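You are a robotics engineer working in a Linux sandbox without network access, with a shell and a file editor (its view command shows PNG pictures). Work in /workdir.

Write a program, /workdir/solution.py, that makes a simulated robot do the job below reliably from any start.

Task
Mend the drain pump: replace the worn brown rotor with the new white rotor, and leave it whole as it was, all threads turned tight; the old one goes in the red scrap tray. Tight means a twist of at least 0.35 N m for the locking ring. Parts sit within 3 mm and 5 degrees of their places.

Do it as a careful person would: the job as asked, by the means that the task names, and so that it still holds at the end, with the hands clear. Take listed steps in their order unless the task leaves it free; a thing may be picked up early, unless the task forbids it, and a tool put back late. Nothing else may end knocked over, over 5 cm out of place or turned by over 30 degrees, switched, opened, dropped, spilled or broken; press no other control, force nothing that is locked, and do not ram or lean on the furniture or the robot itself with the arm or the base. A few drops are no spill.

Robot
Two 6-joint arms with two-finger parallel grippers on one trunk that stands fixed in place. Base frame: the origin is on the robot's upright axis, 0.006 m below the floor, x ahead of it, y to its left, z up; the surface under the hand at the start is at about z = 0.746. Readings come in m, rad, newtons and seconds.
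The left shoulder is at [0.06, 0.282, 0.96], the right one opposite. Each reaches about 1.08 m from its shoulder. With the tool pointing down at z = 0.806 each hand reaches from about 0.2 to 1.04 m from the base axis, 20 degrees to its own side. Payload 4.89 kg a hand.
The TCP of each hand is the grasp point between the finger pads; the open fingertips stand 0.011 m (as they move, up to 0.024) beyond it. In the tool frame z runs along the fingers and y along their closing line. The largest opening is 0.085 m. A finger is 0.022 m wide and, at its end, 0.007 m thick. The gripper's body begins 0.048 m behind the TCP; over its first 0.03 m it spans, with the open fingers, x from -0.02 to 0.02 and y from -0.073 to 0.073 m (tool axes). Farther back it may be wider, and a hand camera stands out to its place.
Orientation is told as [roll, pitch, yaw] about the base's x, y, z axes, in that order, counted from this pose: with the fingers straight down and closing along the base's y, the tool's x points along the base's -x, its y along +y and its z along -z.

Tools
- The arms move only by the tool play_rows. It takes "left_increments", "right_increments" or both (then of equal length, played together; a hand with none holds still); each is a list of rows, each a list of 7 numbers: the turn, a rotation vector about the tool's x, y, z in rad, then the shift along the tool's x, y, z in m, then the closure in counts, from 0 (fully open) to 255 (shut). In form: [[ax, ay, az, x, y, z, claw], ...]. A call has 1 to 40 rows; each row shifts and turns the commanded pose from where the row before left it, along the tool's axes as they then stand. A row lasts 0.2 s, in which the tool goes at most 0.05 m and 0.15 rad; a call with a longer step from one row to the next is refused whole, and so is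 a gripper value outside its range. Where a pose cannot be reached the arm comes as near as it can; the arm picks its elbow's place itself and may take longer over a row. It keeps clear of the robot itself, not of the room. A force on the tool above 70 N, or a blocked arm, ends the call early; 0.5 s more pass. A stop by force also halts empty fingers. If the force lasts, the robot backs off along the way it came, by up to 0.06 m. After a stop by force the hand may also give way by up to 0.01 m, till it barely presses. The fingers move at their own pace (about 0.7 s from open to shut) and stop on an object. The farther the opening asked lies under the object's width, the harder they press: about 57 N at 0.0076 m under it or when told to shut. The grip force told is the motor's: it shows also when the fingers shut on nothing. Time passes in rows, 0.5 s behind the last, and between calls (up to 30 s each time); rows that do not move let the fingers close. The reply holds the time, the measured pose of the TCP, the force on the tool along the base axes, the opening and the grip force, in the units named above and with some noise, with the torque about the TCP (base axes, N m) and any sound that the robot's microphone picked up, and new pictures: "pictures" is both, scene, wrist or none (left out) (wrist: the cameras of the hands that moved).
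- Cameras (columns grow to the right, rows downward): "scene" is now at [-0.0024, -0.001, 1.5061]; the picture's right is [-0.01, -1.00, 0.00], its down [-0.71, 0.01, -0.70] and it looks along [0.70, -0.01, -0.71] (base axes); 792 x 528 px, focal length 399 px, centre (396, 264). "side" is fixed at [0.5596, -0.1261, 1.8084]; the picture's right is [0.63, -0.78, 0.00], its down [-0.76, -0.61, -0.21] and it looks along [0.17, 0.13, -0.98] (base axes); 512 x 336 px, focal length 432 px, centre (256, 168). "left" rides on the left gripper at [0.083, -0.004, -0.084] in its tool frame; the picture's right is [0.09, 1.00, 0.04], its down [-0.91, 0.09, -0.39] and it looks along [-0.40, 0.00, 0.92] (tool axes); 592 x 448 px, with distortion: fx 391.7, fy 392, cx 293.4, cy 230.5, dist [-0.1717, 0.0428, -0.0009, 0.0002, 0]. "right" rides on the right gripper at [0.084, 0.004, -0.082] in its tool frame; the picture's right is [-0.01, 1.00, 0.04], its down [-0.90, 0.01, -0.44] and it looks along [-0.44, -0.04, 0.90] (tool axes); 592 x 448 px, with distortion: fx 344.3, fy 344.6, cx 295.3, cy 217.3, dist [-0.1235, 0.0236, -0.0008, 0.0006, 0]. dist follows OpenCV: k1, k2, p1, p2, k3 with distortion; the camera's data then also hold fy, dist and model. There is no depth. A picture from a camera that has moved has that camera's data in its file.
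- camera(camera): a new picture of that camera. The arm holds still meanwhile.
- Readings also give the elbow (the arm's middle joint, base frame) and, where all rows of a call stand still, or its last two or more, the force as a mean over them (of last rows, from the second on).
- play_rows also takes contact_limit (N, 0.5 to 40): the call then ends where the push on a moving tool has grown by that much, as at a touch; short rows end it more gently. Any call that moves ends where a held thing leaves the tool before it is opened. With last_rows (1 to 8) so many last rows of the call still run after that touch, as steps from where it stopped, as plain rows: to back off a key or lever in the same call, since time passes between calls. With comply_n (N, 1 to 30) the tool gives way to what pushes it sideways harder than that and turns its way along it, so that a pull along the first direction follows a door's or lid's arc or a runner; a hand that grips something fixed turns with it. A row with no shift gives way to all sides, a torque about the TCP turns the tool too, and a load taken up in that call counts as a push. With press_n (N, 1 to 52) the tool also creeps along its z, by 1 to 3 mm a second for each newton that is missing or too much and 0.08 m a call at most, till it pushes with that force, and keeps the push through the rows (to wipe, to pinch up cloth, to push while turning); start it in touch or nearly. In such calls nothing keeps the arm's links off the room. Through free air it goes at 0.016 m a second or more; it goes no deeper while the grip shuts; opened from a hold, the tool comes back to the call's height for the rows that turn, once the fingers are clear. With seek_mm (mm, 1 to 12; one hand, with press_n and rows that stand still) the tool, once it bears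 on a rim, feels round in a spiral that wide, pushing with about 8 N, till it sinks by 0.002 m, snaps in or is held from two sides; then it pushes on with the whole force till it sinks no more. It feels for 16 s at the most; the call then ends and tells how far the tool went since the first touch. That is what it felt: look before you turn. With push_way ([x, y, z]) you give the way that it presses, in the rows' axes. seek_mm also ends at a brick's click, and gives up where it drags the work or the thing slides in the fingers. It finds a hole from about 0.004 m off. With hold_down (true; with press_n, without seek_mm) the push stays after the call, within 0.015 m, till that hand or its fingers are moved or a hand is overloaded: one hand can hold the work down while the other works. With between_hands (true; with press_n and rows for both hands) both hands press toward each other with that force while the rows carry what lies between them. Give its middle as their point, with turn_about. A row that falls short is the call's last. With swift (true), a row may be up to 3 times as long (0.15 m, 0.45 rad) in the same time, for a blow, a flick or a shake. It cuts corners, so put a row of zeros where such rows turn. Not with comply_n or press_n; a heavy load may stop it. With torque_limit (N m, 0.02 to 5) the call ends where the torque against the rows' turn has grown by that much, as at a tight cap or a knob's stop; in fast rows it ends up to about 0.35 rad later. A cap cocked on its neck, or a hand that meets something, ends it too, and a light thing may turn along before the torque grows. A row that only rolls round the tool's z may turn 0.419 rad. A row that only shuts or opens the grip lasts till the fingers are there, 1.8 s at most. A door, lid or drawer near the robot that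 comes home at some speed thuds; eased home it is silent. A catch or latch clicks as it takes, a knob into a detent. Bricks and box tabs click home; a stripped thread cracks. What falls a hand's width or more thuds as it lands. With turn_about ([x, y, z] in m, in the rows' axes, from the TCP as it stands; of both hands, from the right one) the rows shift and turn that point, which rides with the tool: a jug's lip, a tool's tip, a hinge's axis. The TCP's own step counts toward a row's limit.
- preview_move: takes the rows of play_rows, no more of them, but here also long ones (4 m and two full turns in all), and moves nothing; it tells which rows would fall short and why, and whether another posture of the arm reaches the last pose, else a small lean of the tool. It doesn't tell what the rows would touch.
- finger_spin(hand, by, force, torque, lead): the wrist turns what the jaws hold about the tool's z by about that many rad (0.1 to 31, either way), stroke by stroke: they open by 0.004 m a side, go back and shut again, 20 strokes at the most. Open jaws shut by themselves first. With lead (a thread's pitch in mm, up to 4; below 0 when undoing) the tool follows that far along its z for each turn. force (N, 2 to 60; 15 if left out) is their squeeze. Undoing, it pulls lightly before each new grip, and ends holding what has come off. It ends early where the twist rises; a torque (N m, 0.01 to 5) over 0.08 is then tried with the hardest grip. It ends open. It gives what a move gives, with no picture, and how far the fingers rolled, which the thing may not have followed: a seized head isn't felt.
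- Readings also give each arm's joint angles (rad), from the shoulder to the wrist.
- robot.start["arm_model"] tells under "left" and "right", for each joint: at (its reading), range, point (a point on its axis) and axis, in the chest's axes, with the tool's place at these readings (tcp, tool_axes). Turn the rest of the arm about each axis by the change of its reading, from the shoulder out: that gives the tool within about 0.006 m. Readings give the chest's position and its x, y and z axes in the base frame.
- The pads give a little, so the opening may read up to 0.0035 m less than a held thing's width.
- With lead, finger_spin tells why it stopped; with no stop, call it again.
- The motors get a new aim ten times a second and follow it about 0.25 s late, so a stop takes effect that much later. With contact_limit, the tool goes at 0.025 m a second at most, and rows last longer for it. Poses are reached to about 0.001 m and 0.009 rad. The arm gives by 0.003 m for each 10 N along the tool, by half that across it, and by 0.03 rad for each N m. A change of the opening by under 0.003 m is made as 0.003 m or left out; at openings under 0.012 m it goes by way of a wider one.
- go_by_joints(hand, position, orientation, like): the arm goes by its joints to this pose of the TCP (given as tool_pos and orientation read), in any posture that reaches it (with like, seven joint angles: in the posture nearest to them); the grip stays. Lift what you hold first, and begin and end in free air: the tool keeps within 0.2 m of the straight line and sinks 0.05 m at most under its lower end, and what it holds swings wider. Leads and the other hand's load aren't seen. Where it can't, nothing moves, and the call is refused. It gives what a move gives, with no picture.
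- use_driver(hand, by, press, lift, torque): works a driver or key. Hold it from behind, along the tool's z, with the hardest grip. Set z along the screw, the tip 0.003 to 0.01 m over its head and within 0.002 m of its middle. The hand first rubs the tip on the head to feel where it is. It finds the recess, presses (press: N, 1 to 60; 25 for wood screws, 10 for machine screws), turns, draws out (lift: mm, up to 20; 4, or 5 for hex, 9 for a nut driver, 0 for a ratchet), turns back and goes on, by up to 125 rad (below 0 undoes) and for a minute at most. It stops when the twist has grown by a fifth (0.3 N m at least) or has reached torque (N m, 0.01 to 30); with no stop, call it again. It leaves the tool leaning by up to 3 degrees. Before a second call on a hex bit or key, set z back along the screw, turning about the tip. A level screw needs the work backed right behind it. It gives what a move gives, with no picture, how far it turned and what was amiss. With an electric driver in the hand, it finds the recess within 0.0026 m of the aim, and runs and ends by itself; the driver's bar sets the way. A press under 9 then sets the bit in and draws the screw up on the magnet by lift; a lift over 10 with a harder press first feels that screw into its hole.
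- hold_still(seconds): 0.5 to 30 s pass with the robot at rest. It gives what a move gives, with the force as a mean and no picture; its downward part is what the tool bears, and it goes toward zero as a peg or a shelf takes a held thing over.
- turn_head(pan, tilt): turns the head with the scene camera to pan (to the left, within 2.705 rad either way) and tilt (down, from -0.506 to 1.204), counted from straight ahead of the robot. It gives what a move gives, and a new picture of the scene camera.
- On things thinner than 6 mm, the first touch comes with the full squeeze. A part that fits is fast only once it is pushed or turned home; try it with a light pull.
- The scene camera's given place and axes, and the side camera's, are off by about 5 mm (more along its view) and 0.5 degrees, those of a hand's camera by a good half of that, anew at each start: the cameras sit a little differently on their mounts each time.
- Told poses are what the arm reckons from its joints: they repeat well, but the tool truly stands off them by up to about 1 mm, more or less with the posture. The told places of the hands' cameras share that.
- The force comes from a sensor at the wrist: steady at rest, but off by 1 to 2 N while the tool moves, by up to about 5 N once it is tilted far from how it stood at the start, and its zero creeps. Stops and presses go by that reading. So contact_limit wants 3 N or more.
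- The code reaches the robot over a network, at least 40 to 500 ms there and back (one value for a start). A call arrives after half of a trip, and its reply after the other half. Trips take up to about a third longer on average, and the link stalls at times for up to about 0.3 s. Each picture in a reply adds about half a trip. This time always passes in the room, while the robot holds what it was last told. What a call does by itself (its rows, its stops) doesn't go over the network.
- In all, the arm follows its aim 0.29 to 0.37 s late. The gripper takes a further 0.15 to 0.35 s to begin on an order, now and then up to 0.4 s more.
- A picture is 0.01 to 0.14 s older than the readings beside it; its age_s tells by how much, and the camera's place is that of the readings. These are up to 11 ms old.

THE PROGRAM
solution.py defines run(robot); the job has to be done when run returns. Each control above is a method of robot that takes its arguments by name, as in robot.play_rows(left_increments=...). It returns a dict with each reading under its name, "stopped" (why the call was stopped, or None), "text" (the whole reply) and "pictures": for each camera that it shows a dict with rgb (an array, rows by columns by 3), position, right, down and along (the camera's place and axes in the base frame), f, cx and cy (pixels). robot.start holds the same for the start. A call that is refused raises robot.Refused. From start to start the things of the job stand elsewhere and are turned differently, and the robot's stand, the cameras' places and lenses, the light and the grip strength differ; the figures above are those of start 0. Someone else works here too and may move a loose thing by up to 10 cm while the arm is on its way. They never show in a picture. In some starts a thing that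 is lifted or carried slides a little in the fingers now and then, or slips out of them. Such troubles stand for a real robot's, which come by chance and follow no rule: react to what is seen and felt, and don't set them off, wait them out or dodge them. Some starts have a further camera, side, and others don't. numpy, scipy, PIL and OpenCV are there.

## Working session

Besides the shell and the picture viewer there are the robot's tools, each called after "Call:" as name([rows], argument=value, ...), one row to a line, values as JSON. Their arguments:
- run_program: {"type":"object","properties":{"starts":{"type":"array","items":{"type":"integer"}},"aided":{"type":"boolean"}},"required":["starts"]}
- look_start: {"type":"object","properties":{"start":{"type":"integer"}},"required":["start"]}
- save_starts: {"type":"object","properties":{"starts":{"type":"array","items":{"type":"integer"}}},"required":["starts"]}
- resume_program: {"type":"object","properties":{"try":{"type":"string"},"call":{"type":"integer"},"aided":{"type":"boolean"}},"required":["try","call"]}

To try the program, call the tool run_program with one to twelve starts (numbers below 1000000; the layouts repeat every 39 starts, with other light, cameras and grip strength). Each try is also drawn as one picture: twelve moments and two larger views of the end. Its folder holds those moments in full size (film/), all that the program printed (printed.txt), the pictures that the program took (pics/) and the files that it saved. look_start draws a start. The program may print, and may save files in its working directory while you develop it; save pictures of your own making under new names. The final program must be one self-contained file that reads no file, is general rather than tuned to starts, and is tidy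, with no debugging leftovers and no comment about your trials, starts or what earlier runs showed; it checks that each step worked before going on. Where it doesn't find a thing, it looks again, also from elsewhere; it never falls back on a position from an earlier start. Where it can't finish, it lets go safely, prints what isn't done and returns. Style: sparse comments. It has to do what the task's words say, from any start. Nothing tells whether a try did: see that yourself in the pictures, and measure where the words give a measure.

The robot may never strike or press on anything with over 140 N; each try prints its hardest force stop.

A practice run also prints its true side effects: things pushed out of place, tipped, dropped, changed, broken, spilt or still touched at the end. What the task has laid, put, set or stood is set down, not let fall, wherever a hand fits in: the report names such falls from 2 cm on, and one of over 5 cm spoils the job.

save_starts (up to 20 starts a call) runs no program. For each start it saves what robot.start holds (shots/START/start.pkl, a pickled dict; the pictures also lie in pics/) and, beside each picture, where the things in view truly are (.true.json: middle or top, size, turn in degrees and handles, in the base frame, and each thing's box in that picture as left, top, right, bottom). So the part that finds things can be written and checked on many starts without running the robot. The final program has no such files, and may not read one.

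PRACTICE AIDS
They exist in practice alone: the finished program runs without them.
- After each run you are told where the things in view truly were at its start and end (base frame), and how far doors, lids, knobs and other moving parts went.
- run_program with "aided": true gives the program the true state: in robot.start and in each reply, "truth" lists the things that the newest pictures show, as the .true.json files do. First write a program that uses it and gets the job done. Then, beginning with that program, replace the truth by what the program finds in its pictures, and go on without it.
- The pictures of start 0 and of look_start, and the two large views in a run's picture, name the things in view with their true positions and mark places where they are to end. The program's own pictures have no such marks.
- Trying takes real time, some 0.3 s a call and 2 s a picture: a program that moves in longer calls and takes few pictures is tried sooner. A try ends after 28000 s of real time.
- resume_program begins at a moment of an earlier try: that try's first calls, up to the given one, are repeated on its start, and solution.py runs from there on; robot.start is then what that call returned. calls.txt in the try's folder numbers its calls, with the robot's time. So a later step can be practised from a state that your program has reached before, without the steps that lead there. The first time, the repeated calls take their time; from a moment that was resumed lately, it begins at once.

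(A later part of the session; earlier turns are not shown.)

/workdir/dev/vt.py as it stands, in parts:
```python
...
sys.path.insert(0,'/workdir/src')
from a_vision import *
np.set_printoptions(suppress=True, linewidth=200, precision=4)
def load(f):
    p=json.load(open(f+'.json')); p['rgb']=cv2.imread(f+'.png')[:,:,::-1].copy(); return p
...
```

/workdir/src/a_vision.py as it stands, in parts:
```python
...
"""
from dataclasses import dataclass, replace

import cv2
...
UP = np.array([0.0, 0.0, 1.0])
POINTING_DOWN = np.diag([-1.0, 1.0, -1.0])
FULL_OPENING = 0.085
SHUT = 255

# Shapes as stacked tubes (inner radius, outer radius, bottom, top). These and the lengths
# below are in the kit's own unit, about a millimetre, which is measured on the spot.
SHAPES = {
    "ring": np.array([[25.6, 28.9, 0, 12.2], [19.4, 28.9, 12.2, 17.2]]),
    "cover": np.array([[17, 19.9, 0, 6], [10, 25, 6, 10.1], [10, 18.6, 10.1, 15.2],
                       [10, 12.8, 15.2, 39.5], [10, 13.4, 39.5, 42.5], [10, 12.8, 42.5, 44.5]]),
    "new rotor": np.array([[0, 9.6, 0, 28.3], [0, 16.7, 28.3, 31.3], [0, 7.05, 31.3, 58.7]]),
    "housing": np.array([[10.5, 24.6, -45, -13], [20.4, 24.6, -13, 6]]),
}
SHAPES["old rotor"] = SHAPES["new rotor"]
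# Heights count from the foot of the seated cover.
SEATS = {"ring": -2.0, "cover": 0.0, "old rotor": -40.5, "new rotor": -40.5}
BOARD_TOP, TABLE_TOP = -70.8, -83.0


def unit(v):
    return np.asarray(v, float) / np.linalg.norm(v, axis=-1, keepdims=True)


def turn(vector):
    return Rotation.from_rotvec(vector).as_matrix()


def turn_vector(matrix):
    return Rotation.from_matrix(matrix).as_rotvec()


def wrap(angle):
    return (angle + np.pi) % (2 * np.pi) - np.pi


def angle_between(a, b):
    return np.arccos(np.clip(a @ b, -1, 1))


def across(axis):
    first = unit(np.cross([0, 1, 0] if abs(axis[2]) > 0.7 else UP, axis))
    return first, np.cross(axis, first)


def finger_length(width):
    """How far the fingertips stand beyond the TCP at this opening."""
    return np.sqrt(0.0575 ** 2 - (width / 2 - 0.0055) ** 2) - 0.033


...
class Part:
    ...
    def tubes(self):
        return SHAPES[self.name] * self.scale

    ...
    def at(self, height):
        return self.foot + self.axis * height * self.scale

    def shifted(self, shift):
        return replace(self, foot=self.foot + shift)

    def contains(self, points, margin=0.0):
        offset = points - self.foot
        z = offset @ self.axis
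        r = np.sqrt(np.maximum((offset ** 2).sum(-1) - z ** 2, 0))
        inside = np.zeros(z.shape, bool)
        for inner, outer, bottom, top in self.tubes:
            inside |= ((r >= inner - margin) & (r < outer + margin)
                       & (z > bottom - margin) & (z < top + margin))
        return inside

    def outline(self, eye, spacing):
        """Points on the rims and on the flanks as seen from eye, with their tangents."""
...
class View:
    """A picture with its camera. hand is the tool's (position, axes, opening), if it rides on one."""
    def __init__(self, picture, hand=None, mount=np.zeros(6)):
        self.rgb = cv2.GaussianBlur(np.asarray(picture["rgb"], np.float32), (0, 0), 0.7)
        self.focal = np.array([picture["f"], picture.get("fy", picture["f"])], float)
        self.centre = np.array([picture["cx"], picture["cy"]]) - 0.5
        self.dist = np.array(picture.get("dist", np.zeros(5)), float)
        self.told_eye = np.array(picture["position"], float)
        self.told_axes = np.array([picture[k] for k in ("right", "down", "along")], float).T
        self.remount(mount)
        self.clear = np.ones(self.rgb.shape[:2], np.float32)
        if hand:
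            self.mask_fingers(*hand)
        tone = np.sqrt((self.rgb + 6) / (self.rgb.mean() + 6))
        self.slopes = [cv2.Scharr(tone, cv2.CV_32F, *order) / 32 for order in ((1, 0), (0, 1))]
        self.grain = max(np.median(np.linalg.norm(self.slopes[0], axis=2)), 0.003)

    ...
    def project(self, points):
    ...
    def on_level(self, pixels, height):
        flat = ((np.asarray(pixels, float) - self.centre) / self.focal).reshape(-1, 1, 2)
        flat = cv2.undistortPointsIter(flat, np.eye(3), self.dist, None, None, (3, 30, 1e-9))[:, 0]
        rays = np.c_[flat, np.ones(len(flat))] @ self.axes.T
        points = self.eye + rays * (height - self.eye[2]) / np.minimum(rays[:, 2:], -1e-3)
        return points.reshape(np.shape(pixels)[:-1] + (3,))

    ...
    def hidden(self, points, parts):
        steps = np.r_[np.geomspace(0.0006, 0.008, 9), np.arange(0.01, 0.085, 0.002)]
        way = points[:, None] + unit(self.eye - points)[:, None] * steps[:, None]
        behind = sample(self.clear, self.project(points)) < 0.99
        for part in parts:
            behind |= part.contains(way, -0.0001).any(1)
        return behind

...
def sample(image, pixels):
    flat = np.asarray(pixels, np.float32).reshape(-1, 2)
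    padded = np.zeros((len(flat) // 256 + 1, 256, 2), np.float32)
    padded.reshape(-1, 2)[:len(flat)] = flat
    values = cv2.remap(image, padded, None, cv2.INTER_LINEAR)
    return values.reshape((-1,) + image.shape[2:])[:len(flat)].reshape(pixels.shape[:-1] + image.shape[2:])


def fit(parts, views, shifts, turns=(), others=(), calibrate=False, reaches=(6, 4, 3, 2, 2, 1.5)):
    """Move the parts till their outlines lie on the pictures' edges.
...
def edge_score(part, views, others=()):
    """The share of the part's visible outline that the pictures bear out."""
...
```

View /workdir/tmp/a.png

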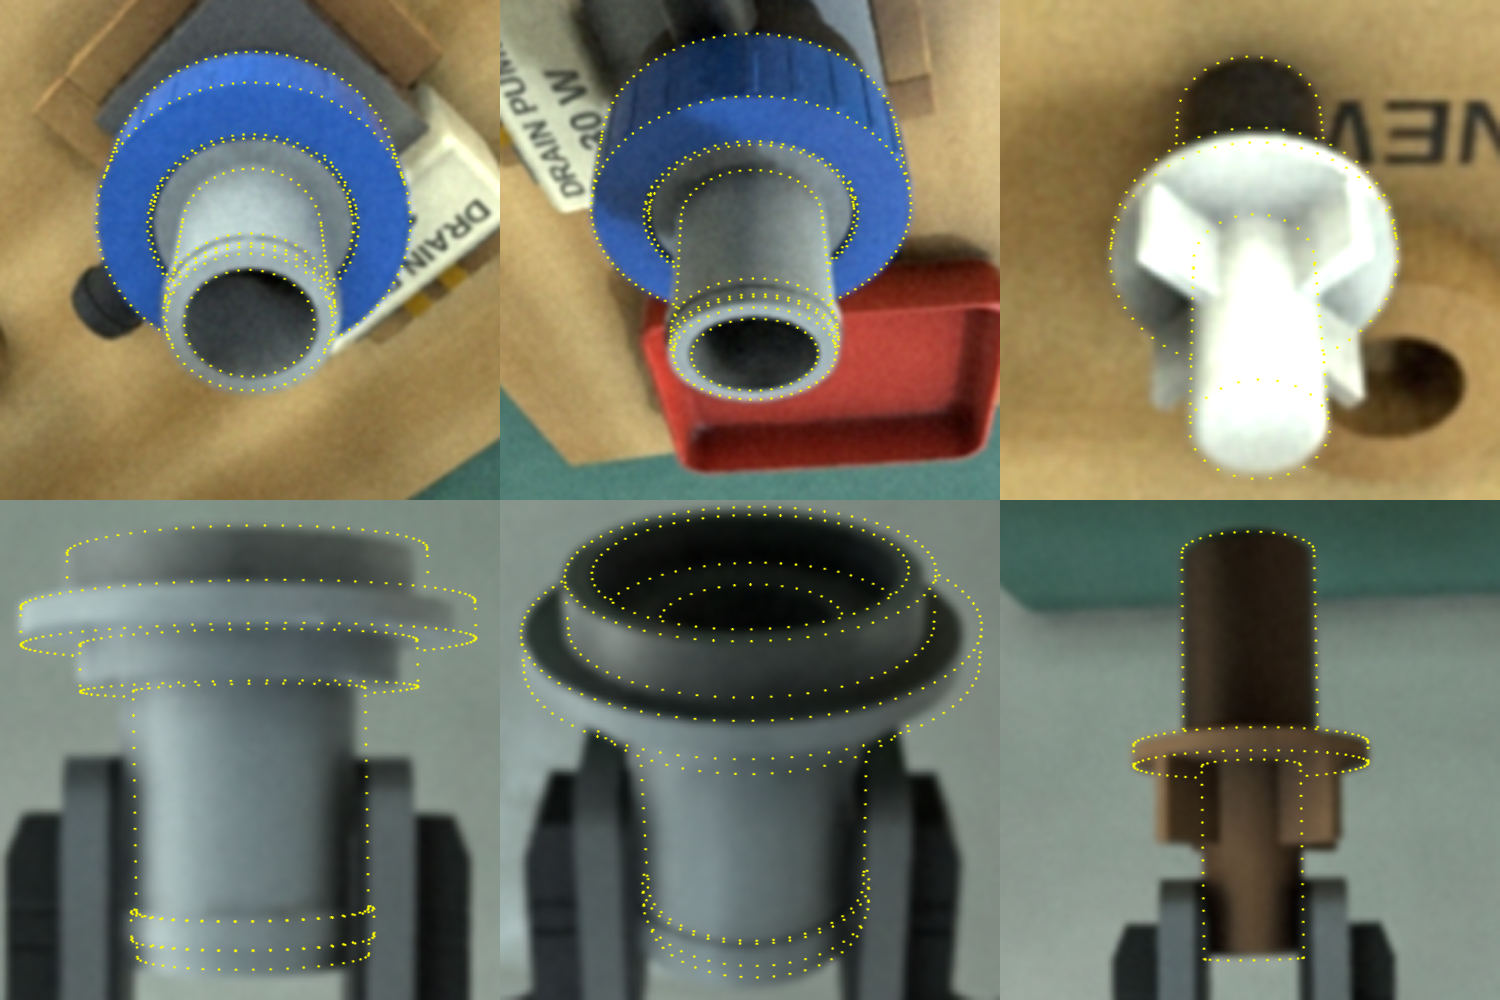

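```bash
cd /workdir; cat > tmp/col.py <<'E'
import sys; sys.path.insert(0,'dev')
from vt import *
import glob, os
K=np.load('tmp/K.npy')
out={}
for s in sorted(map(int,os.listdir('shots'))):
    d=pickle.load(open(f'shots/{s}/start.pkl','rb')); th={}
    for f in glob.glob(f'shots/{s}/pics/*.true.json'):
        for t in json.load(open(f))['things']:
            if 'centre' in t: th[t['name']]=t
    c=th['pump cover']; k=K[s%39]/1000
    cov=Part('cover',np.array([*c['centre'][:2],c['foot_top_z'][0]]),UP,k)
    Rz=turn([0,0,np.radians(c['yaw'])])
    for cam in ('scene','right','left'):
        hand=None if cam=='scene' else (np.array(d[cam+'_tool_pos']),POINTING_DOWN,0.085)
        v=View(d['pictures'][cam],hand)
        ch=np.log((v.rgb[...,[0,2]]+4)/(v.rgb[...,1:2]+4)); L=np.log(v.rgb.mean(2)+4)
        F=np.dstack([ch,L]).astype(np.float32)
        g=np.array([(x,y,0) for x in np.linspace(-1,1,15) for y in np.linspace(-1,1,15)])
        def get(p,r):
            px=v.project(p+g*r)
            if sample(v.clear,px).min()<1: return None
            return sample(F,px)
        res={}
        x=get(cov.foot+Rz@[0,-170,-83]*k,0.05)
        if x is not None: res['table']=np.median(x,0)
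        x=get(cov.foot+Rz@[80,-35,-71]*k,0.02)
        if x is not None: res['wood']=np.median(x,0)
        x=get(cov.at(10),0.028)
        if x is not None: res['ring']=np.median(x[np.argsort(x[:,0]-x[:,1])[:70]],0)
        x=get(cov.at(35),0.016)
        if x is not None:
            x=x[np.abs(x[:,0]-x[:,1])<0.4]
            if len(x)>20: res['cover']=np.median(x[np.argsort(-x[:,2])[:30]],0)
        x=get(np.array(th['white rotor']['centre'])+[0,0,.01],0.02)
        if x is not None: res['white']=np.median(x[np.argsort(-x[:,2]-x[:,1])[:50]],0)
        if 'red scrap tray' in th:
            x=get(np.array(th['red scrap tray']['centre']),0.03)
            if x is not None: res['tray']=np.median(x,0)
        for n,x in res.items():
            out.setdefault((cam=='scene',n),[]).append(x)
            for ref in ('cover','table','wood'):
                if ref in res and n!=ref and cam!='scene' and (ref=='cover' or n=='white'): out.setdefault((False,n+'-'+ref),[]).append(x-res[ref])
        out.setdefault((cam=='scene','grain'),[]).append([v.grain*100,d['pictures'][cam]['f'],0])
        if cam!='scene':
            out.setdefault((False,'mountp'),[]).append(POINTING_DOWN.T@(v.eye-hand[0])*1000)
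            out.setdefault((False,'tcp px'),[]).append([*v.project(hand[0]),np.degrees(np.arccos(-v.axes[2,2]))])
for k in sorted(out):
    x=np.array(out[k]); print(k,len(x),'min',x.min(0).round(2),'med',np.median(x,0).round(2),'max',x.max(0).round(2))
E
python3 tmp/col.py
```

```text
(False, 'cover') 23 min [-0.1 -0.1  4.4] med [-0.04  0.03  4.66] max [0.05 0.13 4.91]
(False, 'grain') 120 min [  0.31 301.2    0.  ] med [  0.56 355.85   0.  ] max [  1.08 411.     0.  ]
(False, 'mountp') 120 min [ 72.7  -6.5 -86.4] med [ 80.1   -1.25 -82.5 ] max [ 85.2   6.  -78.9]
(False, 'ring') 23 min [-0.83  0.38  3.82] med [-0.55  0.57  4.21] max [-0.3   0.66  4.4 ]
(False, 'ring-cover') 22 min [-0.73  0.43 -0.66] med [-0.5   0.51 -0.48] max [-0.36  0.6  -0.39]
(False, 'table') 78 min [-0.47 -0.32  3.91] med [-0.28 -0.16  4.35] max [-0.13  0.03  4.73]
(False, 'table-cover') 14 min [-0.32 -0.34 -0.6 ] med [-0.21 -0.16 -0.38] max [-0.17 -0.06 -0.11]
(False, 'tcp px') 120 min [257.06 284.69  20.59] med [295.52 339.89  25.4 ] max [345.71 401.41  30.86]
(False, 'tray') 71 min [ 0.82 -0.63  3.7 ] med [ 1.04 -0.16  4.16] max [1.3  0.21 4.64]
(False, 'tray-cover') 13 min [ 0.88 -0.33 -0.74] med [ 1.04 -0.12 -0.55] max [ 1.25  0.06 -0.36]
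(False, 'white') 48 min [-0.1  -0.13  4.6 ] med [-0.01 -0.04  5.04] max [0.08 0.05 5.29]
(False, 'white-cover') 10 min [ 0.02 -0.08  0.2 ] med [ 0.03 -0.05  0.25] max [ 0.04 -0.04  0.42]
(False, 'white-table') 43 min [ 0.19 -0.    0.36] med [0.26 0.12 0.67] max [0.4  0.3  0.88]
(False, 'white-wood') 35 min [-0.28 -0.52  0.37] med [-0.23  0.37  0.57] max [0.43 0.47 0.76]
(False, 'wood') 63 min [-0.43 -0.55  3.98] med [ 0.2  -0.37  4.47] max [0.33 0.56 4.68]
(False, 'wood-cover') 22 min [-0.4  -0.52 -0.47] med [ 0.25 -0.41 -0.28] max [ 0.31  0.51 -0.04]
(True, 'cover') 60 min [-0.13 -0.27  4.12] med [-0.02  0.01  4.52] max [0.15 0.13 4.77]
(True, 'grain') 60 min [  0.35 298.4    0.  ] med [  0.54 365.95   0.  ] max [  1.06 411.2    0.  ]
(True, 'ring') 60 min [-0.66  0.16  3.8 ] med [-0.46  0.45  4.02] max [-0.05  0.67  4.23]
(True, 'table') 60 min [-0.45 -0.36  3.6 ] med [-0.28 -0.18  4.15] max [-0.09  0.04  4.49]
(True, 'tray') 59 min [ 0.9  -0.63  3.54] med [ 1.1  -0.16  3.96] max [1.38 0.22 4.24]
(True, 'white') 60 min [-0.17 -0.14  4.41] med [-0.01 -0.04  4.85] max [0.1  0.13 5.13]
(True, 'wood') 60 min [ 0.07 -0.7   3.99] med [ 0.24 -0.43  4.27] max [ 0.4  -0.26  4.53]
```

```bash
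cd /workdir; python3 - <<'E'
s=open('src/a_vision.py').read()
s=s.replace('''        tone = np.sqrt(''','''        logs = np.log(self.rgb + 6)
        self.tint = np.dstack([logs[..., 0] - logs[..., 1], logs[..., 2] - logs[..., 1],
                               np.log(self.rgb.mean(2) + 6)])
        tone = np.sqrt(''')
open('src/a_vision.py','w').write(s)
E
cat > src/b_find.py <<'E'


def ramp(value, low, high):
    return np.clip((value - low) / (high - low), 0, 1).astype(np.float32)


def blueness(view):
    red, blue = view.tint[..., 0], view.tint[..., 1]
    return ramp(blue, 0.17, 0.33) * ramp(blue - red, 0.4, 0.65) * view.clear


def redness(view):
    red, blue = view.tint[..., 0], view.tint[..., 1]
    return ramp(red + 0.4 * blue, 0.4, 0.55) * view.clear


def woodness(view):
    red, blue = view.tint[..., 0], view.tint[..., 1]
    return ramp(red, -0.02, 0.1) * ramp(red - blue, 0.2, 0.4) * view.clear


class Palette:
    """The tints (log red/green, log blue/green, log brightness) of things in the present light."""

    def __init__(self):
        self.tints = {}

    def learn(self, name, views, points):
        seen = [sample(view.tint, pixels)[sample(view.clear, pixels) > 0.99]
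                for view, own in zip(views, points) for pixels in [view.project(own)]]
        self.tints[name] = np.median(np.vstack(seen), axis=0)

    def likeness(self, name, view):
        if name == "ring":
            return blueness(view)
        own = self.tints[name]
        rivals = [tint[:2] for other, tint in self.tints.items()
                  if other != name and {name, other} != {"cover", "new rotor"}]
        rivals += [own[:2] + [0.7, 0.15], own[:2] + [-0.4, 0.5]]
        if name != "table":
            rivals.append((self.tints["table"][:2] + self.tints["wood"][:2]) / 2)
        like = view.clear * ramp(view.tint[..., 2] - own[2], -1.05, -0.75)
        for rival in rivals:
            way = rival - own[:2]
            like = np.minimum(like, ramp((view.tint[..., :2] - own[:2]) @ way / (way @ way), 0.7, 0.35))
        return like

    def darkness(self, view):
        return ramp(view.tint[..., 2] - self.tints["table"][2], -0.3, -0.65)


def square(middle, first, second, cell, count):
    steps = np.arange(-count, count + 1) * cell
    return middle + steps[None, :, None] * first + steps[:, None, None] * second


def level_square(middle, cell, count):
    return square(middle, *np.eye(3)[:2], cell, count)


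def surface(part, view, grid):
    """Along the sight lines through grid: the first point hit, and where it is coloured or black."""
    way = grid[..., None, :] + unit(grid - view.eye)[..., None, :] * np.arange(-0.036, 0.036, 0.0015)[:, None]
    inside = part.contains(way)
    points = np.take_along_axis(way, inside.argmax(-1)[..., None, None], -2)[..., 0, :]
    magnet = ((points - part.foot) @ part.axis < part.tubes[0, 3]) & (part.name == "new rotor")
    return points, inside.any(-1) & ~magnet, inside.any(-1) & magnet


def shown_surface(part, view, others):
    grid = square(part.middle, *across(unit(part.middle - view.eye)), 0.002, 19)
    points, coloured, _ = surface(part, view, grid)
    return points[coloured][~view.hidden(points[coloured], others)]


def align(part, views, colours):
    """Slide the part's silhouette onto the patch of its colour. Gives the overlap and the part."""
    cell, count, slack = 0.002, 20, 10
    weights, total, overlaps = 1e-3 * np.eye(3), 1e-3 * part.middle, []
    for view, (like, dark) in zip(views, colours):
        grid = square(part.middle, *across(unit(part.middle - view.eye)), cell, count + slack)
        _, coloured, black = surface(part, view, grid[slack:-slack, slack:-slack])
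        coloured, black, pixels = coloured.astype(np.float32), black.astype(np.float32), view.project(grid)
        near = cv2.dilate(coloured, np.ones((9, 9))) - coloured
        within, spilt, black_seen = (cv2.matchTemplate(sample(image, pixels), mask, cv2.TM_CCORR)
                                     for image, mask in ((like, coloured), (like, near), (dark, black)))
        overlap = (within + black_seen) / (coloured.sum() + black.sum() + spilt)
        row, column = np.unravel_index(overlap.argmax(), overlap.shape)
        ray = unit(grid[row + count, column + count] - view.eye)
        aside = np.eye(3) - np.outer(ray, ray)
        weights, total = weights + aside, total + aside @ view.eye
        overlaps.append(overlap.max())
    return np.mean(overlaps), part.shifted(np.linalg.solve(weights, total) - part.middle)


def patches(views, likes, middle, span, heights, size):
    """Places about middle where all views show a lone patch of this size, the clearest first."""
    cell = 0.004
    grids = np.array([level_square(np.r_[middle[:2], z], cell, int(span / cell)) for z in heights])
    strength = np.ones(grids.shape[:-1])
    for view, like in zip(views, likes):
        for level, seen in zip(strength, sample(like, view.project(grids))):
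            fine, wide = (cv2.GaussianBlur(seen, (0, 0), spread * size / cell) for spread in (0.35, 0.8))
            np.minimum(level, fine - 1.3 * wide, out=level)
    places = []
    while strength.max() > 0.06 and len(places) < 8:
        places.append(grids[np.unravel_index(strength.argmax(), strength.shape)])
        strength[np.linalg.norm((grids - places[-1])[..., :2], axis=-1) < size] = 0
    return places


def resting_tilts(name):
    """The tilts at which the part lies still on a level top."""
    return np.radians({"ring": (0, 90, 180), "cover": (0, 110, 180)}.get(name, (0, 76, 180)))


def leaning_axes(tilts, step):
    return [np.array([np.sin(tilt) * np.cos(a), np.sin(tilt) * np.sin(a), np.cos(tilt)])
            for tilt in tilts
            for a in np.linspace(0, 2 * np.pi, int(2 * np.pi * np.sin(tilt) / step) + 1, endpoint=False)]


def match_score(part, views, palette, others):
    colour = np.concatenate([
        sample(palette.likeness(part.name, view), view.project(shown_surface(part, view, others)))
        for view in views])
    return edge_score(part, views, others) * min(colour.sum() / max(len(colour), 10) / 0.7, 1)


def refine(part, views, palette, others):
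    """The score and the fitted part. A part that looks level is taken to be level."""
    free, = fit([part], views, 0.005 * np.eye(3), 0.15 * np.array(across(part.axis)), others)
    results = [(match_score(free, views, palette, others), free)]
    if free.tilt < 0.12:
        level = replace(free, foot=free.middle - UP * free.length / 2, axis=UP)
        level, = fit([level], views, 0.005 * np.eye(3), (), others, reaches=(3, 2, 1.5))
        results.append((match_score(level, views, palette, others) + 0.025, level))
    return max(results, key=lambda result: result[0])


def recognise(name, place, scale, views, palette, others):
    """The best score and pose for a part that lies somehow at this place."""
    colours = [(palette.likeness(name, view), palette.darkness(view)) for view in views]
    half = SHAPES[name][-1, 3] * scale / 2
    results = [(0, None)]
    for axes in (leaning_axes(resting_tilts(name), 0.35), leaning_axes(np.radians([22, 48, 125, 158]), 0.45)):
        tries = [align(Part(name, place - half * axis, axis, scale), views, colours) for axis in axes]
        tries.sort(key=lambda entry: -entry[0])
        results += [refine(part, views, palette, others) for overlap, part in tries[:4] if overlap > 0.25]
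        if max(score for score, _ in results) > CLEAR_MATCH or tries[0][0] < 0.2:
            break
    return max(results, key=lambda result: result[0])


@dataclass(frozen=True, eq=False)
class Box:
    middle: np.ndarray
    axes: np.ndarray
    half: np.ndarray

    def covers(self, points, margin=0.0):
        return (np.abs((points - self.middle) @ self.axes) < self.half + margin)[..., :2].all(-1)

    def walls(self):
        return [Box(self.middle + sign * self.axes[:, i] * (self.half[i] - 0.003), self.axes,
                    np.where(np.arange(3) == i, 0.003, self.half)) for i in (0, 1) for sign in (-1, 1)]

    def distance(self, points):
        beyond = np.abs((points - self.middle) @ self.axes) - self.half
        return np.linalg.norm(np.maximum(beyond, 0), axis=-1) + np.minimum(beyond.max(-1), 0)


def tray_in(view, middle, foot):
    """The red tray as a box, if the view shows the whole of it."""
    cell, count = 0.002, 170
    grid = level_square(np.r_[middle[:2], foot + 0.022], cell, count)
    red = (sample(redness(view), view.project(grid)) > 0.5).astype(np.uint8)
    red = cv2.morphologyEx(red, cv2.MORPH_OPEN, np.ones((3, 3)))
    outlines, _ = cv2.findContours(red, cv2.RETR_EXTERNAL, cv2.CHAIN_APPROX_SIMPLE)
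    if not outlines:
        return None
    centre, sides, angle = cv2.minAreaRect(max(outlines, key=cv2.contourArea))
    if min(sides) * cell < 0.09 or not 0.11 < max(sides) * cell < 0.18:
        return None
    return Box(np.r_[grid[0, 0, :2] + np.array(centre) * cell, foot + 0.014], turn(UP * np.radians(angle)),
               np.r_[np.array(sides) * cell / 2, 0.014])


class Bench:
    """What is known of the work place. Its origin is the foot of the seated cover."""

    def __init__(self, origin, scale, views):
        self.origin, self.scale = origin, scale
        self.parts, self.tray = {}, None
        self.axes = self.board_axes(views)

    def board_axes(self, views):
        low, high = np.array(FIXTURES["board"]).T[:, :2]
        grid = level_square(np.r_[(low + high) / 2, BOARD_TOP], 8, 34).reshape(-1, 3)
        inset = np.minimum(grid[:, :2] - low, high - grid[:, :2]).min(1)
        grid, sign = grid[np.abs(inset) < 30], np.sign(inset[np.abs(inset) < 30])
        choices = turn(UP * np.radians(np.arange(360))[:, None])
        points = self.origin + self.scale * np.einsum("aij,nj->ani", choices, grid)
        votes = sum(sample(woodness(view) - 0.5 * view.clear, view.project(points)) @ sign for view in views)
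        return choices[votes.argmax()]

    def point(self, *local):
        return self.origin + self.axes @ local * self.scale

    def height(self, level):
        return self.origin[2] + level * self.scale

    def seat(self, name):
        return Part(name, self.point(0, 0, SEATS[name]), UP, self.scale)

    def solids(self, without=None):
        return [Part("housing", self.origin, UP, self.scale),
                *(part for name, part in self.parts.items() if name != without)]

    def boxes(self):
        boxes = [Box(self.point(*np.mean(spans, 1)), self.axes, np.ptp(spans, axis=1) * self.scale / 2)
                 for spans in FIXTURES.values()]
        return boxes + (self.tray.walls() if self.tray else [])

    def distance(self, points, without=None):
        """From each point to the nearest thing. A slope behind the board stands for the leaflet."""
        over = points[:, 2] - self.height(TABLE_TOP)
        behind = (points - self.origin) @ self.axes[:, 1] - 0.175
        gaps = [over, 0.9 * (0.35 * np.minimum(over, 0.35) - behind)]
        return np.min(gaps + [thing.distance(points) for thing in self.boxes() + self.solids(without)], axis=0)
E
python3 - <<'E'
s=open('/workdir/src/a_vision.py').read()
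s=s.replace('''BOARD_TOP, TABLE_TOP = -70.8, -83.0
''','''BOARD_TOP, TABLE_TOP = -70.8, -83.0
# Spans along the board, across it and upward.
FIXTURES = {
    "board": ((-233, 233), (-71, 152), (-100, BOARD_TOP)),
    "cradle": ((-46, 46), (-42, 80), (-100, -49)),
    "coil": ((-29, 29), (28, 67), (-100, -34)),
    "outlet": ((0, 54), (-9, 9), (-25, -5)),
    "holder": ((124, 168), (-26, 18), (-100, -51)),
}
# Grips from the top and from the foot: the part's width there, and how far the fingers may go.
GRIPS = {"ring": ((58, 2.5), (58, 14.7)), "cover": ((26, 20), (50, 16)),
         "old rotor": ((14, 46.5), (19, 22)), "new rotor": ((14, 46.5), (19, 22))}
# How high over its seat a part may first meet the pump.
ENTRIES = {"ring": 47, "cover": 13, "old rotor": 47, "new rotor": 47}
PITCH, THREAD_LENGTH = 0.002, 6.0
TWIST_NEEDED, TWIST_AIM = 0.35, 0.6
CLEAR_MATCH, FAIR_MATCH = 0.5, 0.35
''')
s=s.replace('''    def contains(self, points, margin=0.0):
        offset = points - self.foot
        z = offset @ self.axis
        r = np.sqrt(np.maximum((offset ** 2).sum(-1) - z ** 2, 0))
''','''    def moved(self, position, axes):
        return replace(self, foot=position + axes @ self.foot, axis=axes @ self.axis)

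    def seen_from(self, position, axes):
        return self.moved(-axes.T @ position, axes.T)

    def cylindrical(self, points):
        offset = points - self.foot
        z = offset @ self.axis
        return np.sqrt(np.maximum(np.einsum("...i,...i", offset, offset) - z ** 2, 0)), z

    def distance(self, points):
        r, z = self.cylindrical(points)
        _, outer, bottom, top = self.tubes.T[:, :, None]
        beyond = np.array([r - outer, np.maximum(bottom - z, z - top)])
        return (np.linalg.norm(np.maximum(beyond, 0), axis=0) + np.minimum(beyond.max(0), 0)).min(0)

    def contains(self, points, margin=0.0):
        r, z = self.cylindrical(points)
''')
open('/workdir/src/a_vision.py','w').write(s)
E
cat > src/c_arm.py <<'E'


class Hitch(Exception):
    """Something did not go as planned."""


class Arm:
    """A pose is a pair: the TCP's position, and the tool's axes as the columns of a matrix."""

    def __init__(self, robot, side):
        self.robot, self.side = robot, side
        self.claw, self.held_width = 0, None
        self.mount = np.zeros(6)
        self.read(robot.start)
        model = robot.start["arm_model"][side]
        joints = np.array(model["point"]) + robot.start["chest position"]
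        sideways, pointing = np.array(model["axis"][1]), self.axes[:, 2]
        self.shoulder = joints[0]
        self.hand_length = (self.position - joints[5]) @ pointing
        wrist = self.position - self.hand_length * pointing
        self.wrist_length = np.linalg.norm(wrist - joints[5])
        self.wrist_aside = (wrist - self.shoulder) @ sideways
        self.length = np.linalg.norm(np.cross(joints[[3, 4]] - joints[[1, 3]], sideways), axis=1).sum()
        self.roll_limit = model["range"][6][1] - 0.25
        picture = robot.start["pictures"].get(side) or robot.camera(camera=side)["pictures"][side]
        self.eye = self.axes.T @ (picture["position"] - self.position)
        self.gaze = self.axes.T @ picture["along"]

    @property
    def pose(self):
        return self.position, self.axes

    def read(self, reply):
        own = {key[len(self.side) + 1:]: value for key, value in reply.items() if key.startswith(self.side)}
        self.position = np.array(own["tool_pos"])
        self.axes = Rotation.from_euler("xyz", own["orientation"]).as_matrix() @ POINTING_DOWN
        self.width = own["width"]
        self.force = np.array(own.get("mean force", own["ft_force"]))
        self.torque = np.array(own["ft_torque"])

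    def wrist(self, position, pointing):
        """The three wrist joints' places, from the hand inward, and the axis of the elbow."""
        outer = position - self.hand_length * pointing
        x, y, _ = outer - self.shoulder
        heading = np.arctan2(y, x) - np.arcsin(np.clip(self.wrist_aside / np.hypot(x, y), -1, 1))
        sideways = np.array([-np.sin(heading), np.cos(heading), 0])
        middle = outer - self.wrist_length * unit(np.cross(pointing, sideways))
        return np.array([outer, middle, middle - self.wrist_aside * sideways]), sideways

    def axes_for(self, position, pointing, roll):
        joints, _ = self.wrist(position, pointing)
        x = turn(pointing * roll) @ unit(joints[1] - joints[0])
        return np.array([x, np.cross(pointing, x), pointing]).T

    def roll(self, position, axes):
        unrolled = self.axes_for(position, axes[:, 2], 0)
        return np.arctan2(axes[:, 0] @ unrolled[:, 1], axes[:, 0] @ unrolled[:, 0])

    def spare_reach(self, position, pointing):
        joints, sideways = self.wrist(position, pointing)
        stretch = np.linalg.norm(joints[2] - self.shoulder)
        return min(self.length - stretch, stretch - 0.25, 0.82 - abs(pointing @ sideways))

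    def reaches(self, position, axes, spare=0.01):
        return (self.spare_reach(position, axes[:, 2]) > spare
                and abs(self.roll(position, axes)) < self.roll_limit + 0.1)

    def path(self, start, goal, pace=0.035):
        """Poses on a straight line, eased at both ends, with the wrist kept inside its range."""
        rolls = self.roll(*start), self.roll(*goal)

        def between(share):
            position = start[0] + share * (goal[0] - start[0])
            pointing = unit(start[1][:, 2] + share * (goal[1][:, 2] - start[1][:, 2]))
            return position, self.axes_for(position, pointing, rolls[0] + share * (rolls[1] - rolls[0]))

        rough = [between(share)[1] for share in np.linspace(0, 1, 7)]
        swing = 6 * max(np.linalg.norm(turn_vector(a.T @ b)) for a, b in zip(rough, rough[1:]))
        count = int(1.5 * max(np.linalg.norm(goal[0] - start[0]) / pace, swing / 0.135)) + 1
        return [between(t * t * (3 - 2 * t)) for t in np.arange(1, count + 1) / count]

    def play(self, steps, **options):
        """Play rows of (turn, shift). Tells why they were stopped, if they were."""
        for first in range(0, len(steps), 40):
            rows = [[*map(float, step), self.claw] for step in steps[first:first + 40]]
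            reply = self.robot.play_rows(**{self.side + "_increments": rows}, **options)
            self.read(reply)
            if self.held_width and self.width < 0.6 * self.held_width:
                self.held_width = None
                raise Hitch("the part slipped out of the fingers")
            if reply["stopped"]:
                return reply["stopped"]
        return None

    def follow(self, poses, **options):
        steps = [np.r_[turn_vector(axes.T @ next_axes), axes.T @ (next_position - position)]
                 for (position, axes), (next_position, next_axes) in zip([self.pose, *poses], poses)]
        stop = self.play(steps + [np.zeros(6)], **options)
        if stop:
            raise Hitch(stop)

    def move(self, pose, pace=0.035, **options):
        self.follow(self.path(self.pose, pose, pace), **options)

    def trim(self, pose):
        """Take out what is left of the error. The arm's aim moves by whole millimetres."""
        for _ in range(3):
            shift, twist = pose[0] - self.position, turn_vector(pose[1] @ self.axes.T)
            shift, twist = shift * (np.abs(shift) > 0.00065), twist * (np.abs(twist) > 0.0065)
            if not (shift.any() or twist.any()):
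                return
            self.move((self.position + shift, turn(twist) @ self.axes), 0.005)

    def slide(self, shift, pace, **options):
        count = int(np.linalg.norm(shift) / pace) + 1
        return self.play([np.r_[0, 0, 0, self.axes.T @ shift / count]] * count, **options)

    def feel(self, shift, pace=0.0012):
        """Go gently by shift. Tells whether something was touched."""
        return bool(self.slide(shift, pace, contact_limit=4))

    def seek(self):
        self.play([np.zeros(6)] * 5, press_n=7, seek_mm=4, push_way=(-UP @ self.axes).tolist())

    def spin(self, angle, pace, pitch=0.0, **options):
        count = int(abs(angle) / pace) + 1
        return self.play([np.array([0, 0, 1, 0, 0, pitch / (2 * np.pi)]) * angle / count] * count, **options)

    def rest(self, rows=3):
        self.play([np.zeros(6)] * rows)

    def open(self, width=FULL_OPENING):
        self.held_width = None
        claw = int(np.clip(SHUT * (1 - width / FULL_OPENING), 0, SHUT))
        if claw != self.claw:
            self.claw = claw
            self.rest(1)

    def shut(self, width):
        self.claw = SHUT
        self.rest(1)
        if self.width > width + 0.004:
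            self.rest()
        if abs(self.width - width) > 0.004:
            found = self.width
            self.open(max(width, found) + 0.02)
            raise Hitch(f"the fingers closed on {found:.3f} m instead of {width:.3f} m")
        self.held_width = self.width

    def picture(self):
        picture = self.robot.camera(camera=self.side)["pictures"][self.side]
        return View(picture, (*self.pose, self.width), self.mount)

    def balls(self, pose, width):
        """The hand, its camera and the wrist as balls: their middles and radii."""
        tip, half = finger_length(width), width / 2
        finger = [(x, half + 0.0035, tip - z, 0.0038) for x in (-0.008, 0, 0.008) for z in (0.003, 0.009)]
        finger += [(x, half + 0.0075, tip - z, 0.0075) for x in (-0.005, 0.005) for z in (0.014, 0.024, 0.034)]
        finger += [(0, half + 0.016, tip - 0.05, 0.018), (0, half / 2 + 0.032, -0.062, 0.023)]
        own = np.array([(x, sign * y, z, r) for x, y, z, r in finger for sign in (-1, 1)]
                       + [(0, y, -0.1, 0.04) for y in (-0.025, 0.025)]
                       + [(0, 0, -0.068, 0.02), (0, 0, -0.17, 0.045), (*self.eye, 0.035)])
        joints, _ = self.wrist(pose[0], pose[1][:, 2])
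        return np.vstack([pose[0] + own[:, :3] @ pose[1].T, joints]), np.r_[own[:, 3], [0.07] * 3]

    def stow(self):
        position = self.shoulder * [1, 1.05, 1] + [0.34, 0, 0.15]
        self.move((position, self.axes_for(position, -UP, 0)))
E
cat > src/d_job.py <<'E'


@dataclass(frozen=True, eq=False)
class Grasp:
    pose: tuple
    width: float
    opening: float
    slant: float

    def backed(self, distance):
        return self.pose[0] - distance * self.pose[1][:, 2], self.pose[1]


def raised(pose, rise):
    return pose[0] + rise * UP, pose[1]


class Worker:
    """Looks for parts, takes them and sets them down, keeping clear of what is on the bench."""

    def __init__(self, arm, bench):
        self.arm, self.bench = arm, bench
        self.palette = Palette()
        self.held = None

    def room(self, pose, width, held=None, without=None):
        middles, radii = self.arm.balls(pose, width)
        if held:
            rims = held.moved(*pose).outline(pose[0] + 1, 0.012)[0]
            middles, radii = np.vstack([middles, rims]), np.r_[radii, np.zeros(len(rims))]
        return (self.bench.distance(middles, without) - radii).min()

    def waypoint(self, pose, height):
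        position = np.r_[pose[0][:2], height]
        inward = unit((self.arm.shoulder - position) * [1, 1, 0])
        for _ in range(25):
            if self.arm.spare_reach(position, pose[1][:, 2]) > 0.008:
                break
            position = position + 0.01 * inward
        return position, self.arm.axes_for(position, pose[1][:, 2], self.arm.roll(*pose))

    def travel(self, goal):
        arm = self.arm
        pace = 0.025 if self.held else 0.04
        wanted = min(0.02, *(self.room(pose, arm.width, self.held) - 0.002 for pose in (arm.pose, goal)))
        top = max(arm.position[2], goal[0][2])
        best = -np.inf, None
        for rise in (None, 0.0, 0.03, 0.06, 0.1, 0.14, 0.2):
            vias = [] if rise is None else [self.waypoint(pose, top + rise) for pose in (arm.pose, goal)]
            stops = [arm.pose, *vias, goal]
            poses = [pose for leg in zip(stops, stops[1:]) for pose in arm.path(*leg, pace)]
            room = min(self.room(pose, arm.width, self.held)
                       if arm.spare_reach(pose[0], pose[1][:, 2]) > 0 else -1 for pose in poses)
            best = max(best, (room, poses), key=lambda entry: entry[0])
            if room >= wanted:
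                break
        if best[0] < min(wanted, 0.005) - 0.004:
            raise Hitch("there is no clear way for the hand")
        arm.follow(best[1])

    def viewpoints(self, target, distance, roll, lean):
        """Poses from which the camera sees target, beginning with the one asked for."""
        arm = self.arm
        outward = unit((target - arm.shoulder) * [1, 1, 0])
        choices = [(farther / 0.06 + more / 0.25 + abs(other) / 0.4, farther, more, other)
                   for farther in (0, 0.03, 0.06, 0.1, 0.15) for more in np.arange(0, 0.9, 0.1)
                   for other in (0, -0.4, 0.4, -0.8, 0.8, -1.3, 1.3, -1.9, 1.9)]
        for _, farther, more, other in sorted(choices):
            pointing = np.sin(lean + more) * outward - np.cos(lean + more) * UP
            axes = arm.axes_for(target, pointing, roll + other)
            position = target - axes @ (arm.eye + (distance + farther) * arm.gaze)
            if arm.reaches(position, axes) and self.room((position, axes), arm.width, self.held) > 0.015:
                sight = target - np.arange(0.05, distance, 0.01)[:, None] * (axes @ arm.gaze)
                if self.bench.distance(sight).min() > 0.004:
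                    yield position, axes

    def look(self, target, distance=0.19, roll=0.0, lean=0.0, unlike=None):
        """A picture of target; with unlike, from another direction than that view's."""
        for pose in self.viewpoints(target, distance, roll, lean):
            if unlike is None or angle_between(pose[1] @ self.arm.gaze, unit(target - unlike.eye)) > 0.35:
                self.travel(pose)
                return self.arm.picture()
        raise Hitch("the camera cannot get a view of the place")

    def overviews(self, near):
        """Views from high up that cover the bench, beginning near this place."""
        places = [self.bench.point(x, y, BOARD_TOP)
                  for x, y in ((0, -170), (170, 20), (-170, 20), (280, -200), (-280, -200),
                               (420, 50), (-420, 50), (0, -380))]
        places.sort(key=lambda place: np.linalg.norm(place - near))
        for roll in (0.0, 1.6, -1.6):
            for place in places if roll == 0 else places[:3]:
                if next(self.viewpoints(place, 0.36, roll, 0), None):
                    yield place, self.look(place, 0.36, roll)

    def examine(self, name, place, expected=None):
        """Look closely at a place from two sides. Gives the part, if it is there or nearby."""
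        bench = self.bench
        views = [self.look(place, roll=0.9)]
        views.append(self.look(place, roll=-0.3, unlike=views[0]))
        others = bench.solids(name)
        score, part = refine(expected, views, self.palette, others) if expected else (0, None)
        likes = [self.palette.likeness(name, view) for view in views]
        heights = np.arange(bench.height(TABLE_TOP) + 0.008, bench.height(50), 0.008)
        for patch in patches(views, likes, place, 0.13, heights, 2 * bench.seat(name).radius)[:3]:
            if score < CLEAR_MATCH:
                score, part = max((score, part), recognise(name, patch, bench.scale, views, self.palette, others),
                                  key=lambda result: result[0])
        if score < FAIR_MATCH or part.lowest < bench.height(TABLE_TOP) - 0.006:
            return None
        return part

    def likely_places(self, name, view, middle):
        bench = self.bench
        colours = [(self.palette.likeness(name, view), self.palette.darkness(view))]
        model, rated = bench.seat(name), []
        for place in patches([view], [colours[0][0]], middle, 0.35, [bench.height(BOARD_TOP + 25)], 2 * model.radius):
            if (place - bench.origin) @ bench.axes[:, 1] < 0.2:
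                overlap, part = max((align(replace(model, foot=place - axis * model.length / 2, axis=axis), [view], colours)
                                     for axis in leaning_axes(resting_tilts(name), 0.6)), key=lambda entry: entry[0])
                rated.append((overlap, part.middle))
        return [place for overlap, place in sorted(rated, key=lambda entry: -entry[0])[:3] if overlap > 0.35]

    def search(self, name, near):
        tried = []
        for middle, view in self.overviews(near):
            for place in self.likely_places(name, view, middle):
                fresh = sum(np.linalg.norm(place - other) < 0.03 for other in tried) < 2
                if fresh and next(self.viewpoints(place, 0.19, 0, 0), None):
                    tried.append(place)
                    part = self.examine(name, place)
                    if part:
                        return part
        raise Hitch(f"the {name} is nowhere to be seen")

    def locate(self, name):
        bench = self.bench
        self.arm.open()
        last = bench.parts.get(name)
        part = last and self.examine(name, last.middle, last)
        if not part:
            bench.parts.pop(name, None)
            part = self.search(name, last.middle if last else self.arm.position)
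        elif np.linalg.norm(part.middle - last.middle) > 0.05:
            bench.parts[name] = part
            part = self.examine(name, part.middle, part) or part
        bench.parts[name] = part
        return part

    def locate_tray(self):
        bench = self.bench
        foot = bench.height(BOARD_TOP)
        near = bench.tray.middle if bench.tray else self.arm.position
        tray = bench.tray and tray_in(self.look(near, 0.32), near, foot)
        views = self.overviews(near)
        while not tray:
            middle, view = next(views, (None, None))
            if view is None:
                raise Hitch("the scrap tray is nowhere to be seen")
            tray = tray_in(view, middle, foot)
        bench.tray = tray

    def free_spot(self):
        """A place on the bare table, near the pump and well away from everything."""
        bench, cell = self.bench, 0.005
        for middle, view in self.overviews(bench.point(0, -170, TABLE_TOP)):
            grid = level_square(np.r_[middle[:2], bench.height(TABLE_TOP)], cell, 60)
            bare = sample(cv2.medianBlur(self.palette.likeness("table", view), 5), view.project(grid)) > 0.3
            room = cv2.distanceTransform(np.pad(bare, 1).astype(np.uint8), cv2.DIST_L2, 5)[1:-1, 1:-1] * cell
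            for part in bench.parts.values():
                room = np.minimum(room, np.linalg.norm((grid - part.middle)[..., :2], axis=-1) - 0.05)
            cost = np.linalg.norm(grid - bench.origin, axis=-1) - 3 * np.minimum(room, 0.09)
            for spot in grid[room > 0.06][np.argsort(cost[room > 0.06])]:
                if self.arm.spare_reach(spot + 0.15 * UP, -UP) > 0.05:
                    return spot
        raise Hitch("there is no free place on the table")

    def grasps(self, part, greatest_slant):
        """Grasps that the arm reaches with room for the hand, the plainest first."""
        arm, choices = self.arm, []
        first, second = across(part.axis)
        for way, (width, limit) in zip((-1, 1), GRIPS[part.name]):
            width *= part.scale
            for around in np.radians(np.arange(0, 360, 15)):
                closing = np.cos(around) * first + np.sin(around) * second
                for lean in np.radians(np.arange(-80, 81, 8)) if abs(closing[2]) < 0.3 else ():
                    pointing = way * (np.cos(lean) * part.axis + np.sin(lean) * np.cross(closing, part.axis))
                    slant, tilt = angle_between(pointing, -part.axis), angle_between(pointing, -UP)
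                    if slant > greatest_slant or tilt > 1.0:
                        continue
                    corner = 0.009 * np.cos(lean) + 0.011 * abs(np.sin(lean))
                    position = part.at(limit) - way * corner * part.axis + (0.009 - finger_length(width)) * pointing
                    pose = position, np.array([np.cross(closing, pointing), closing, pointing]).T
                    cost = slant ** 2 + tilt ** 2 + 2 * abs(closing[2]) + 0.01 * abs(arm.roll(*pose))
                    choices += [(cost + extra, Grasp(pose, width, min(width + gap, FULL_OPENING), slant), margin)
                                for extra, gap, margin in ((0, 0.024, 0.001), (0.5, 0.012, 0.0), (3, 0.008, -0.002))]
        for _, grasp, margin in sorted(choices, key=lambda choice: choice[0]):
            poses = grasp.pose, grasp.backed(0.02), grasp.backed(0.045), raised(grasp.pose, 0.03)
            if all(arm.reaches(*pose) and self.room(pose, grasp.opening, without=part.name) > margin for pose in poses):
                yield grasp

    def placing(self, held, axes, width, goal, rise):
        """The pose, nearest to these axes, that puts the held part at goal coming from above."""
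        now = axes @ held.axis
        hinge = np.cross(now, goal.axis)
        hinge = unit(hinge) if np.linalg.norm(hinge) > 1e-6 else axes[:, 1]
        righted = turn(hinge * angle_between(now, goal.axis)) @ axes
        for around in sorted(np.radians(np.arange(-180, 180, 15)), key=abs):
            turned = turn(goal.axis * around) @ righted
            pose = goal.foot - turned @ held.foot, turned
            if (angle_between(turned[:, 2], -UP) < 1.05 and abs(turned[2, 1]) < 0.3
                    and self.arm.reaches(*pose) and self.arm.reaches(*raised(pose, rise), spare=0.004)
                    and self.room(pose, width + 0.008, without=held.name) > -0.002):
                return pose
        return None

    def take(self, part, grasp):
        """Close the fingers on the part, if it is still where it was seen."""
        arm = self.arm
        self.travel(grasp.backed(0.045))
        self.confirm(part)
        arm.open(grasp.opening)
        arm.trim(grasp.backed(0.045))
        if arm.slide(0.045 * grasp.pose[1][:, 2], 0.005, contact_limit=5):
            raise Hitch(f"the fingers met something on the way to the {part.name}")
        arm.trim(grasp.pose)
        self.confirm(part)
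        arm.shut(grasp.width)
        self.hold(part)

    def hold(self, part):
        self.bench.parts.pop(part.name, None)
        self.held = part.seen_from(*self.arm.pose)

    def confirm(self, part):
        views, others = [self.arm.picture()], self.bench.solids(part.name)
        seen, = fit([part], views, 0.003 * np.eye(3), (), others)
        if (np.linalg.norm(seen.foot - part.foot) > 0.004
                or match_score(seen, views, self.palette, others) < 0.7 * FAIR_MATCH):
            raise Hitch(f"the {part.name} is no longer where it was")

    def check_hold(self):
        """See how the part sits in the fingers now."""
        arm, views = self.arm, [self.arm.picture()]
        x, y, z = arm.axes.T
        expected = self.held.moved(*arm.pose)
        pads = arm.position + z * (finger_length(arm.width) - 0.007)
        shifts, turns = [0.003 * x, 0.0007 * y, 0.003 * z], [0.01 * x, 0.1 * y]
        results = []
        for sunk, swung in sorted(((s, a) for s in (0, 0.005, 0.01) for a in (0, -0.2, 0.2, -0.4, 0.4, -0.6, 0.6)),
                                  key=lambda change: change[0] / 0.02 + abs(change[1])):
            guess = expected.shifted(-pads).moved(pads - sunk * UP, turn(swung * y))
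            seen, = fit([guess], views, shifts, turns)
            results.append((match_score(seen, views, self.palette, ()), seen))
            if results[-1][0] > CLEAR_MATCH and len(results) in (1, 9):
                break
        score, seen = max(results, key=lambda result: result[0])
        if score < 0.7 * FAIR_MATCH:
            raise Hitch(f"the {seen.name} does not sit in the fingers as it should")
        self.held = seen.seen_from(*arm.pose)

    def lift(self):
        """Raise the held part straight up till it is clear of what it stood in."""
        arm, bench = self.arm, self.bench
        part = self.held.moved(*arm.pose)
        rise = 0.03
        if np.linalg.norm((part.middle - bench.origin)[:2]) < 0.04:
            rise = max(solid.foot[2] + solid.length for solid in bench.solids()) + 0.012 - part.lowest
        if arm.slide(max(rise, 0.01) * UP, 0.005, contact_limit=12):
            arm.rest()
            raise Hitch(f"the {part.name} did not come up freely")

    def bring(self, goal, rise):
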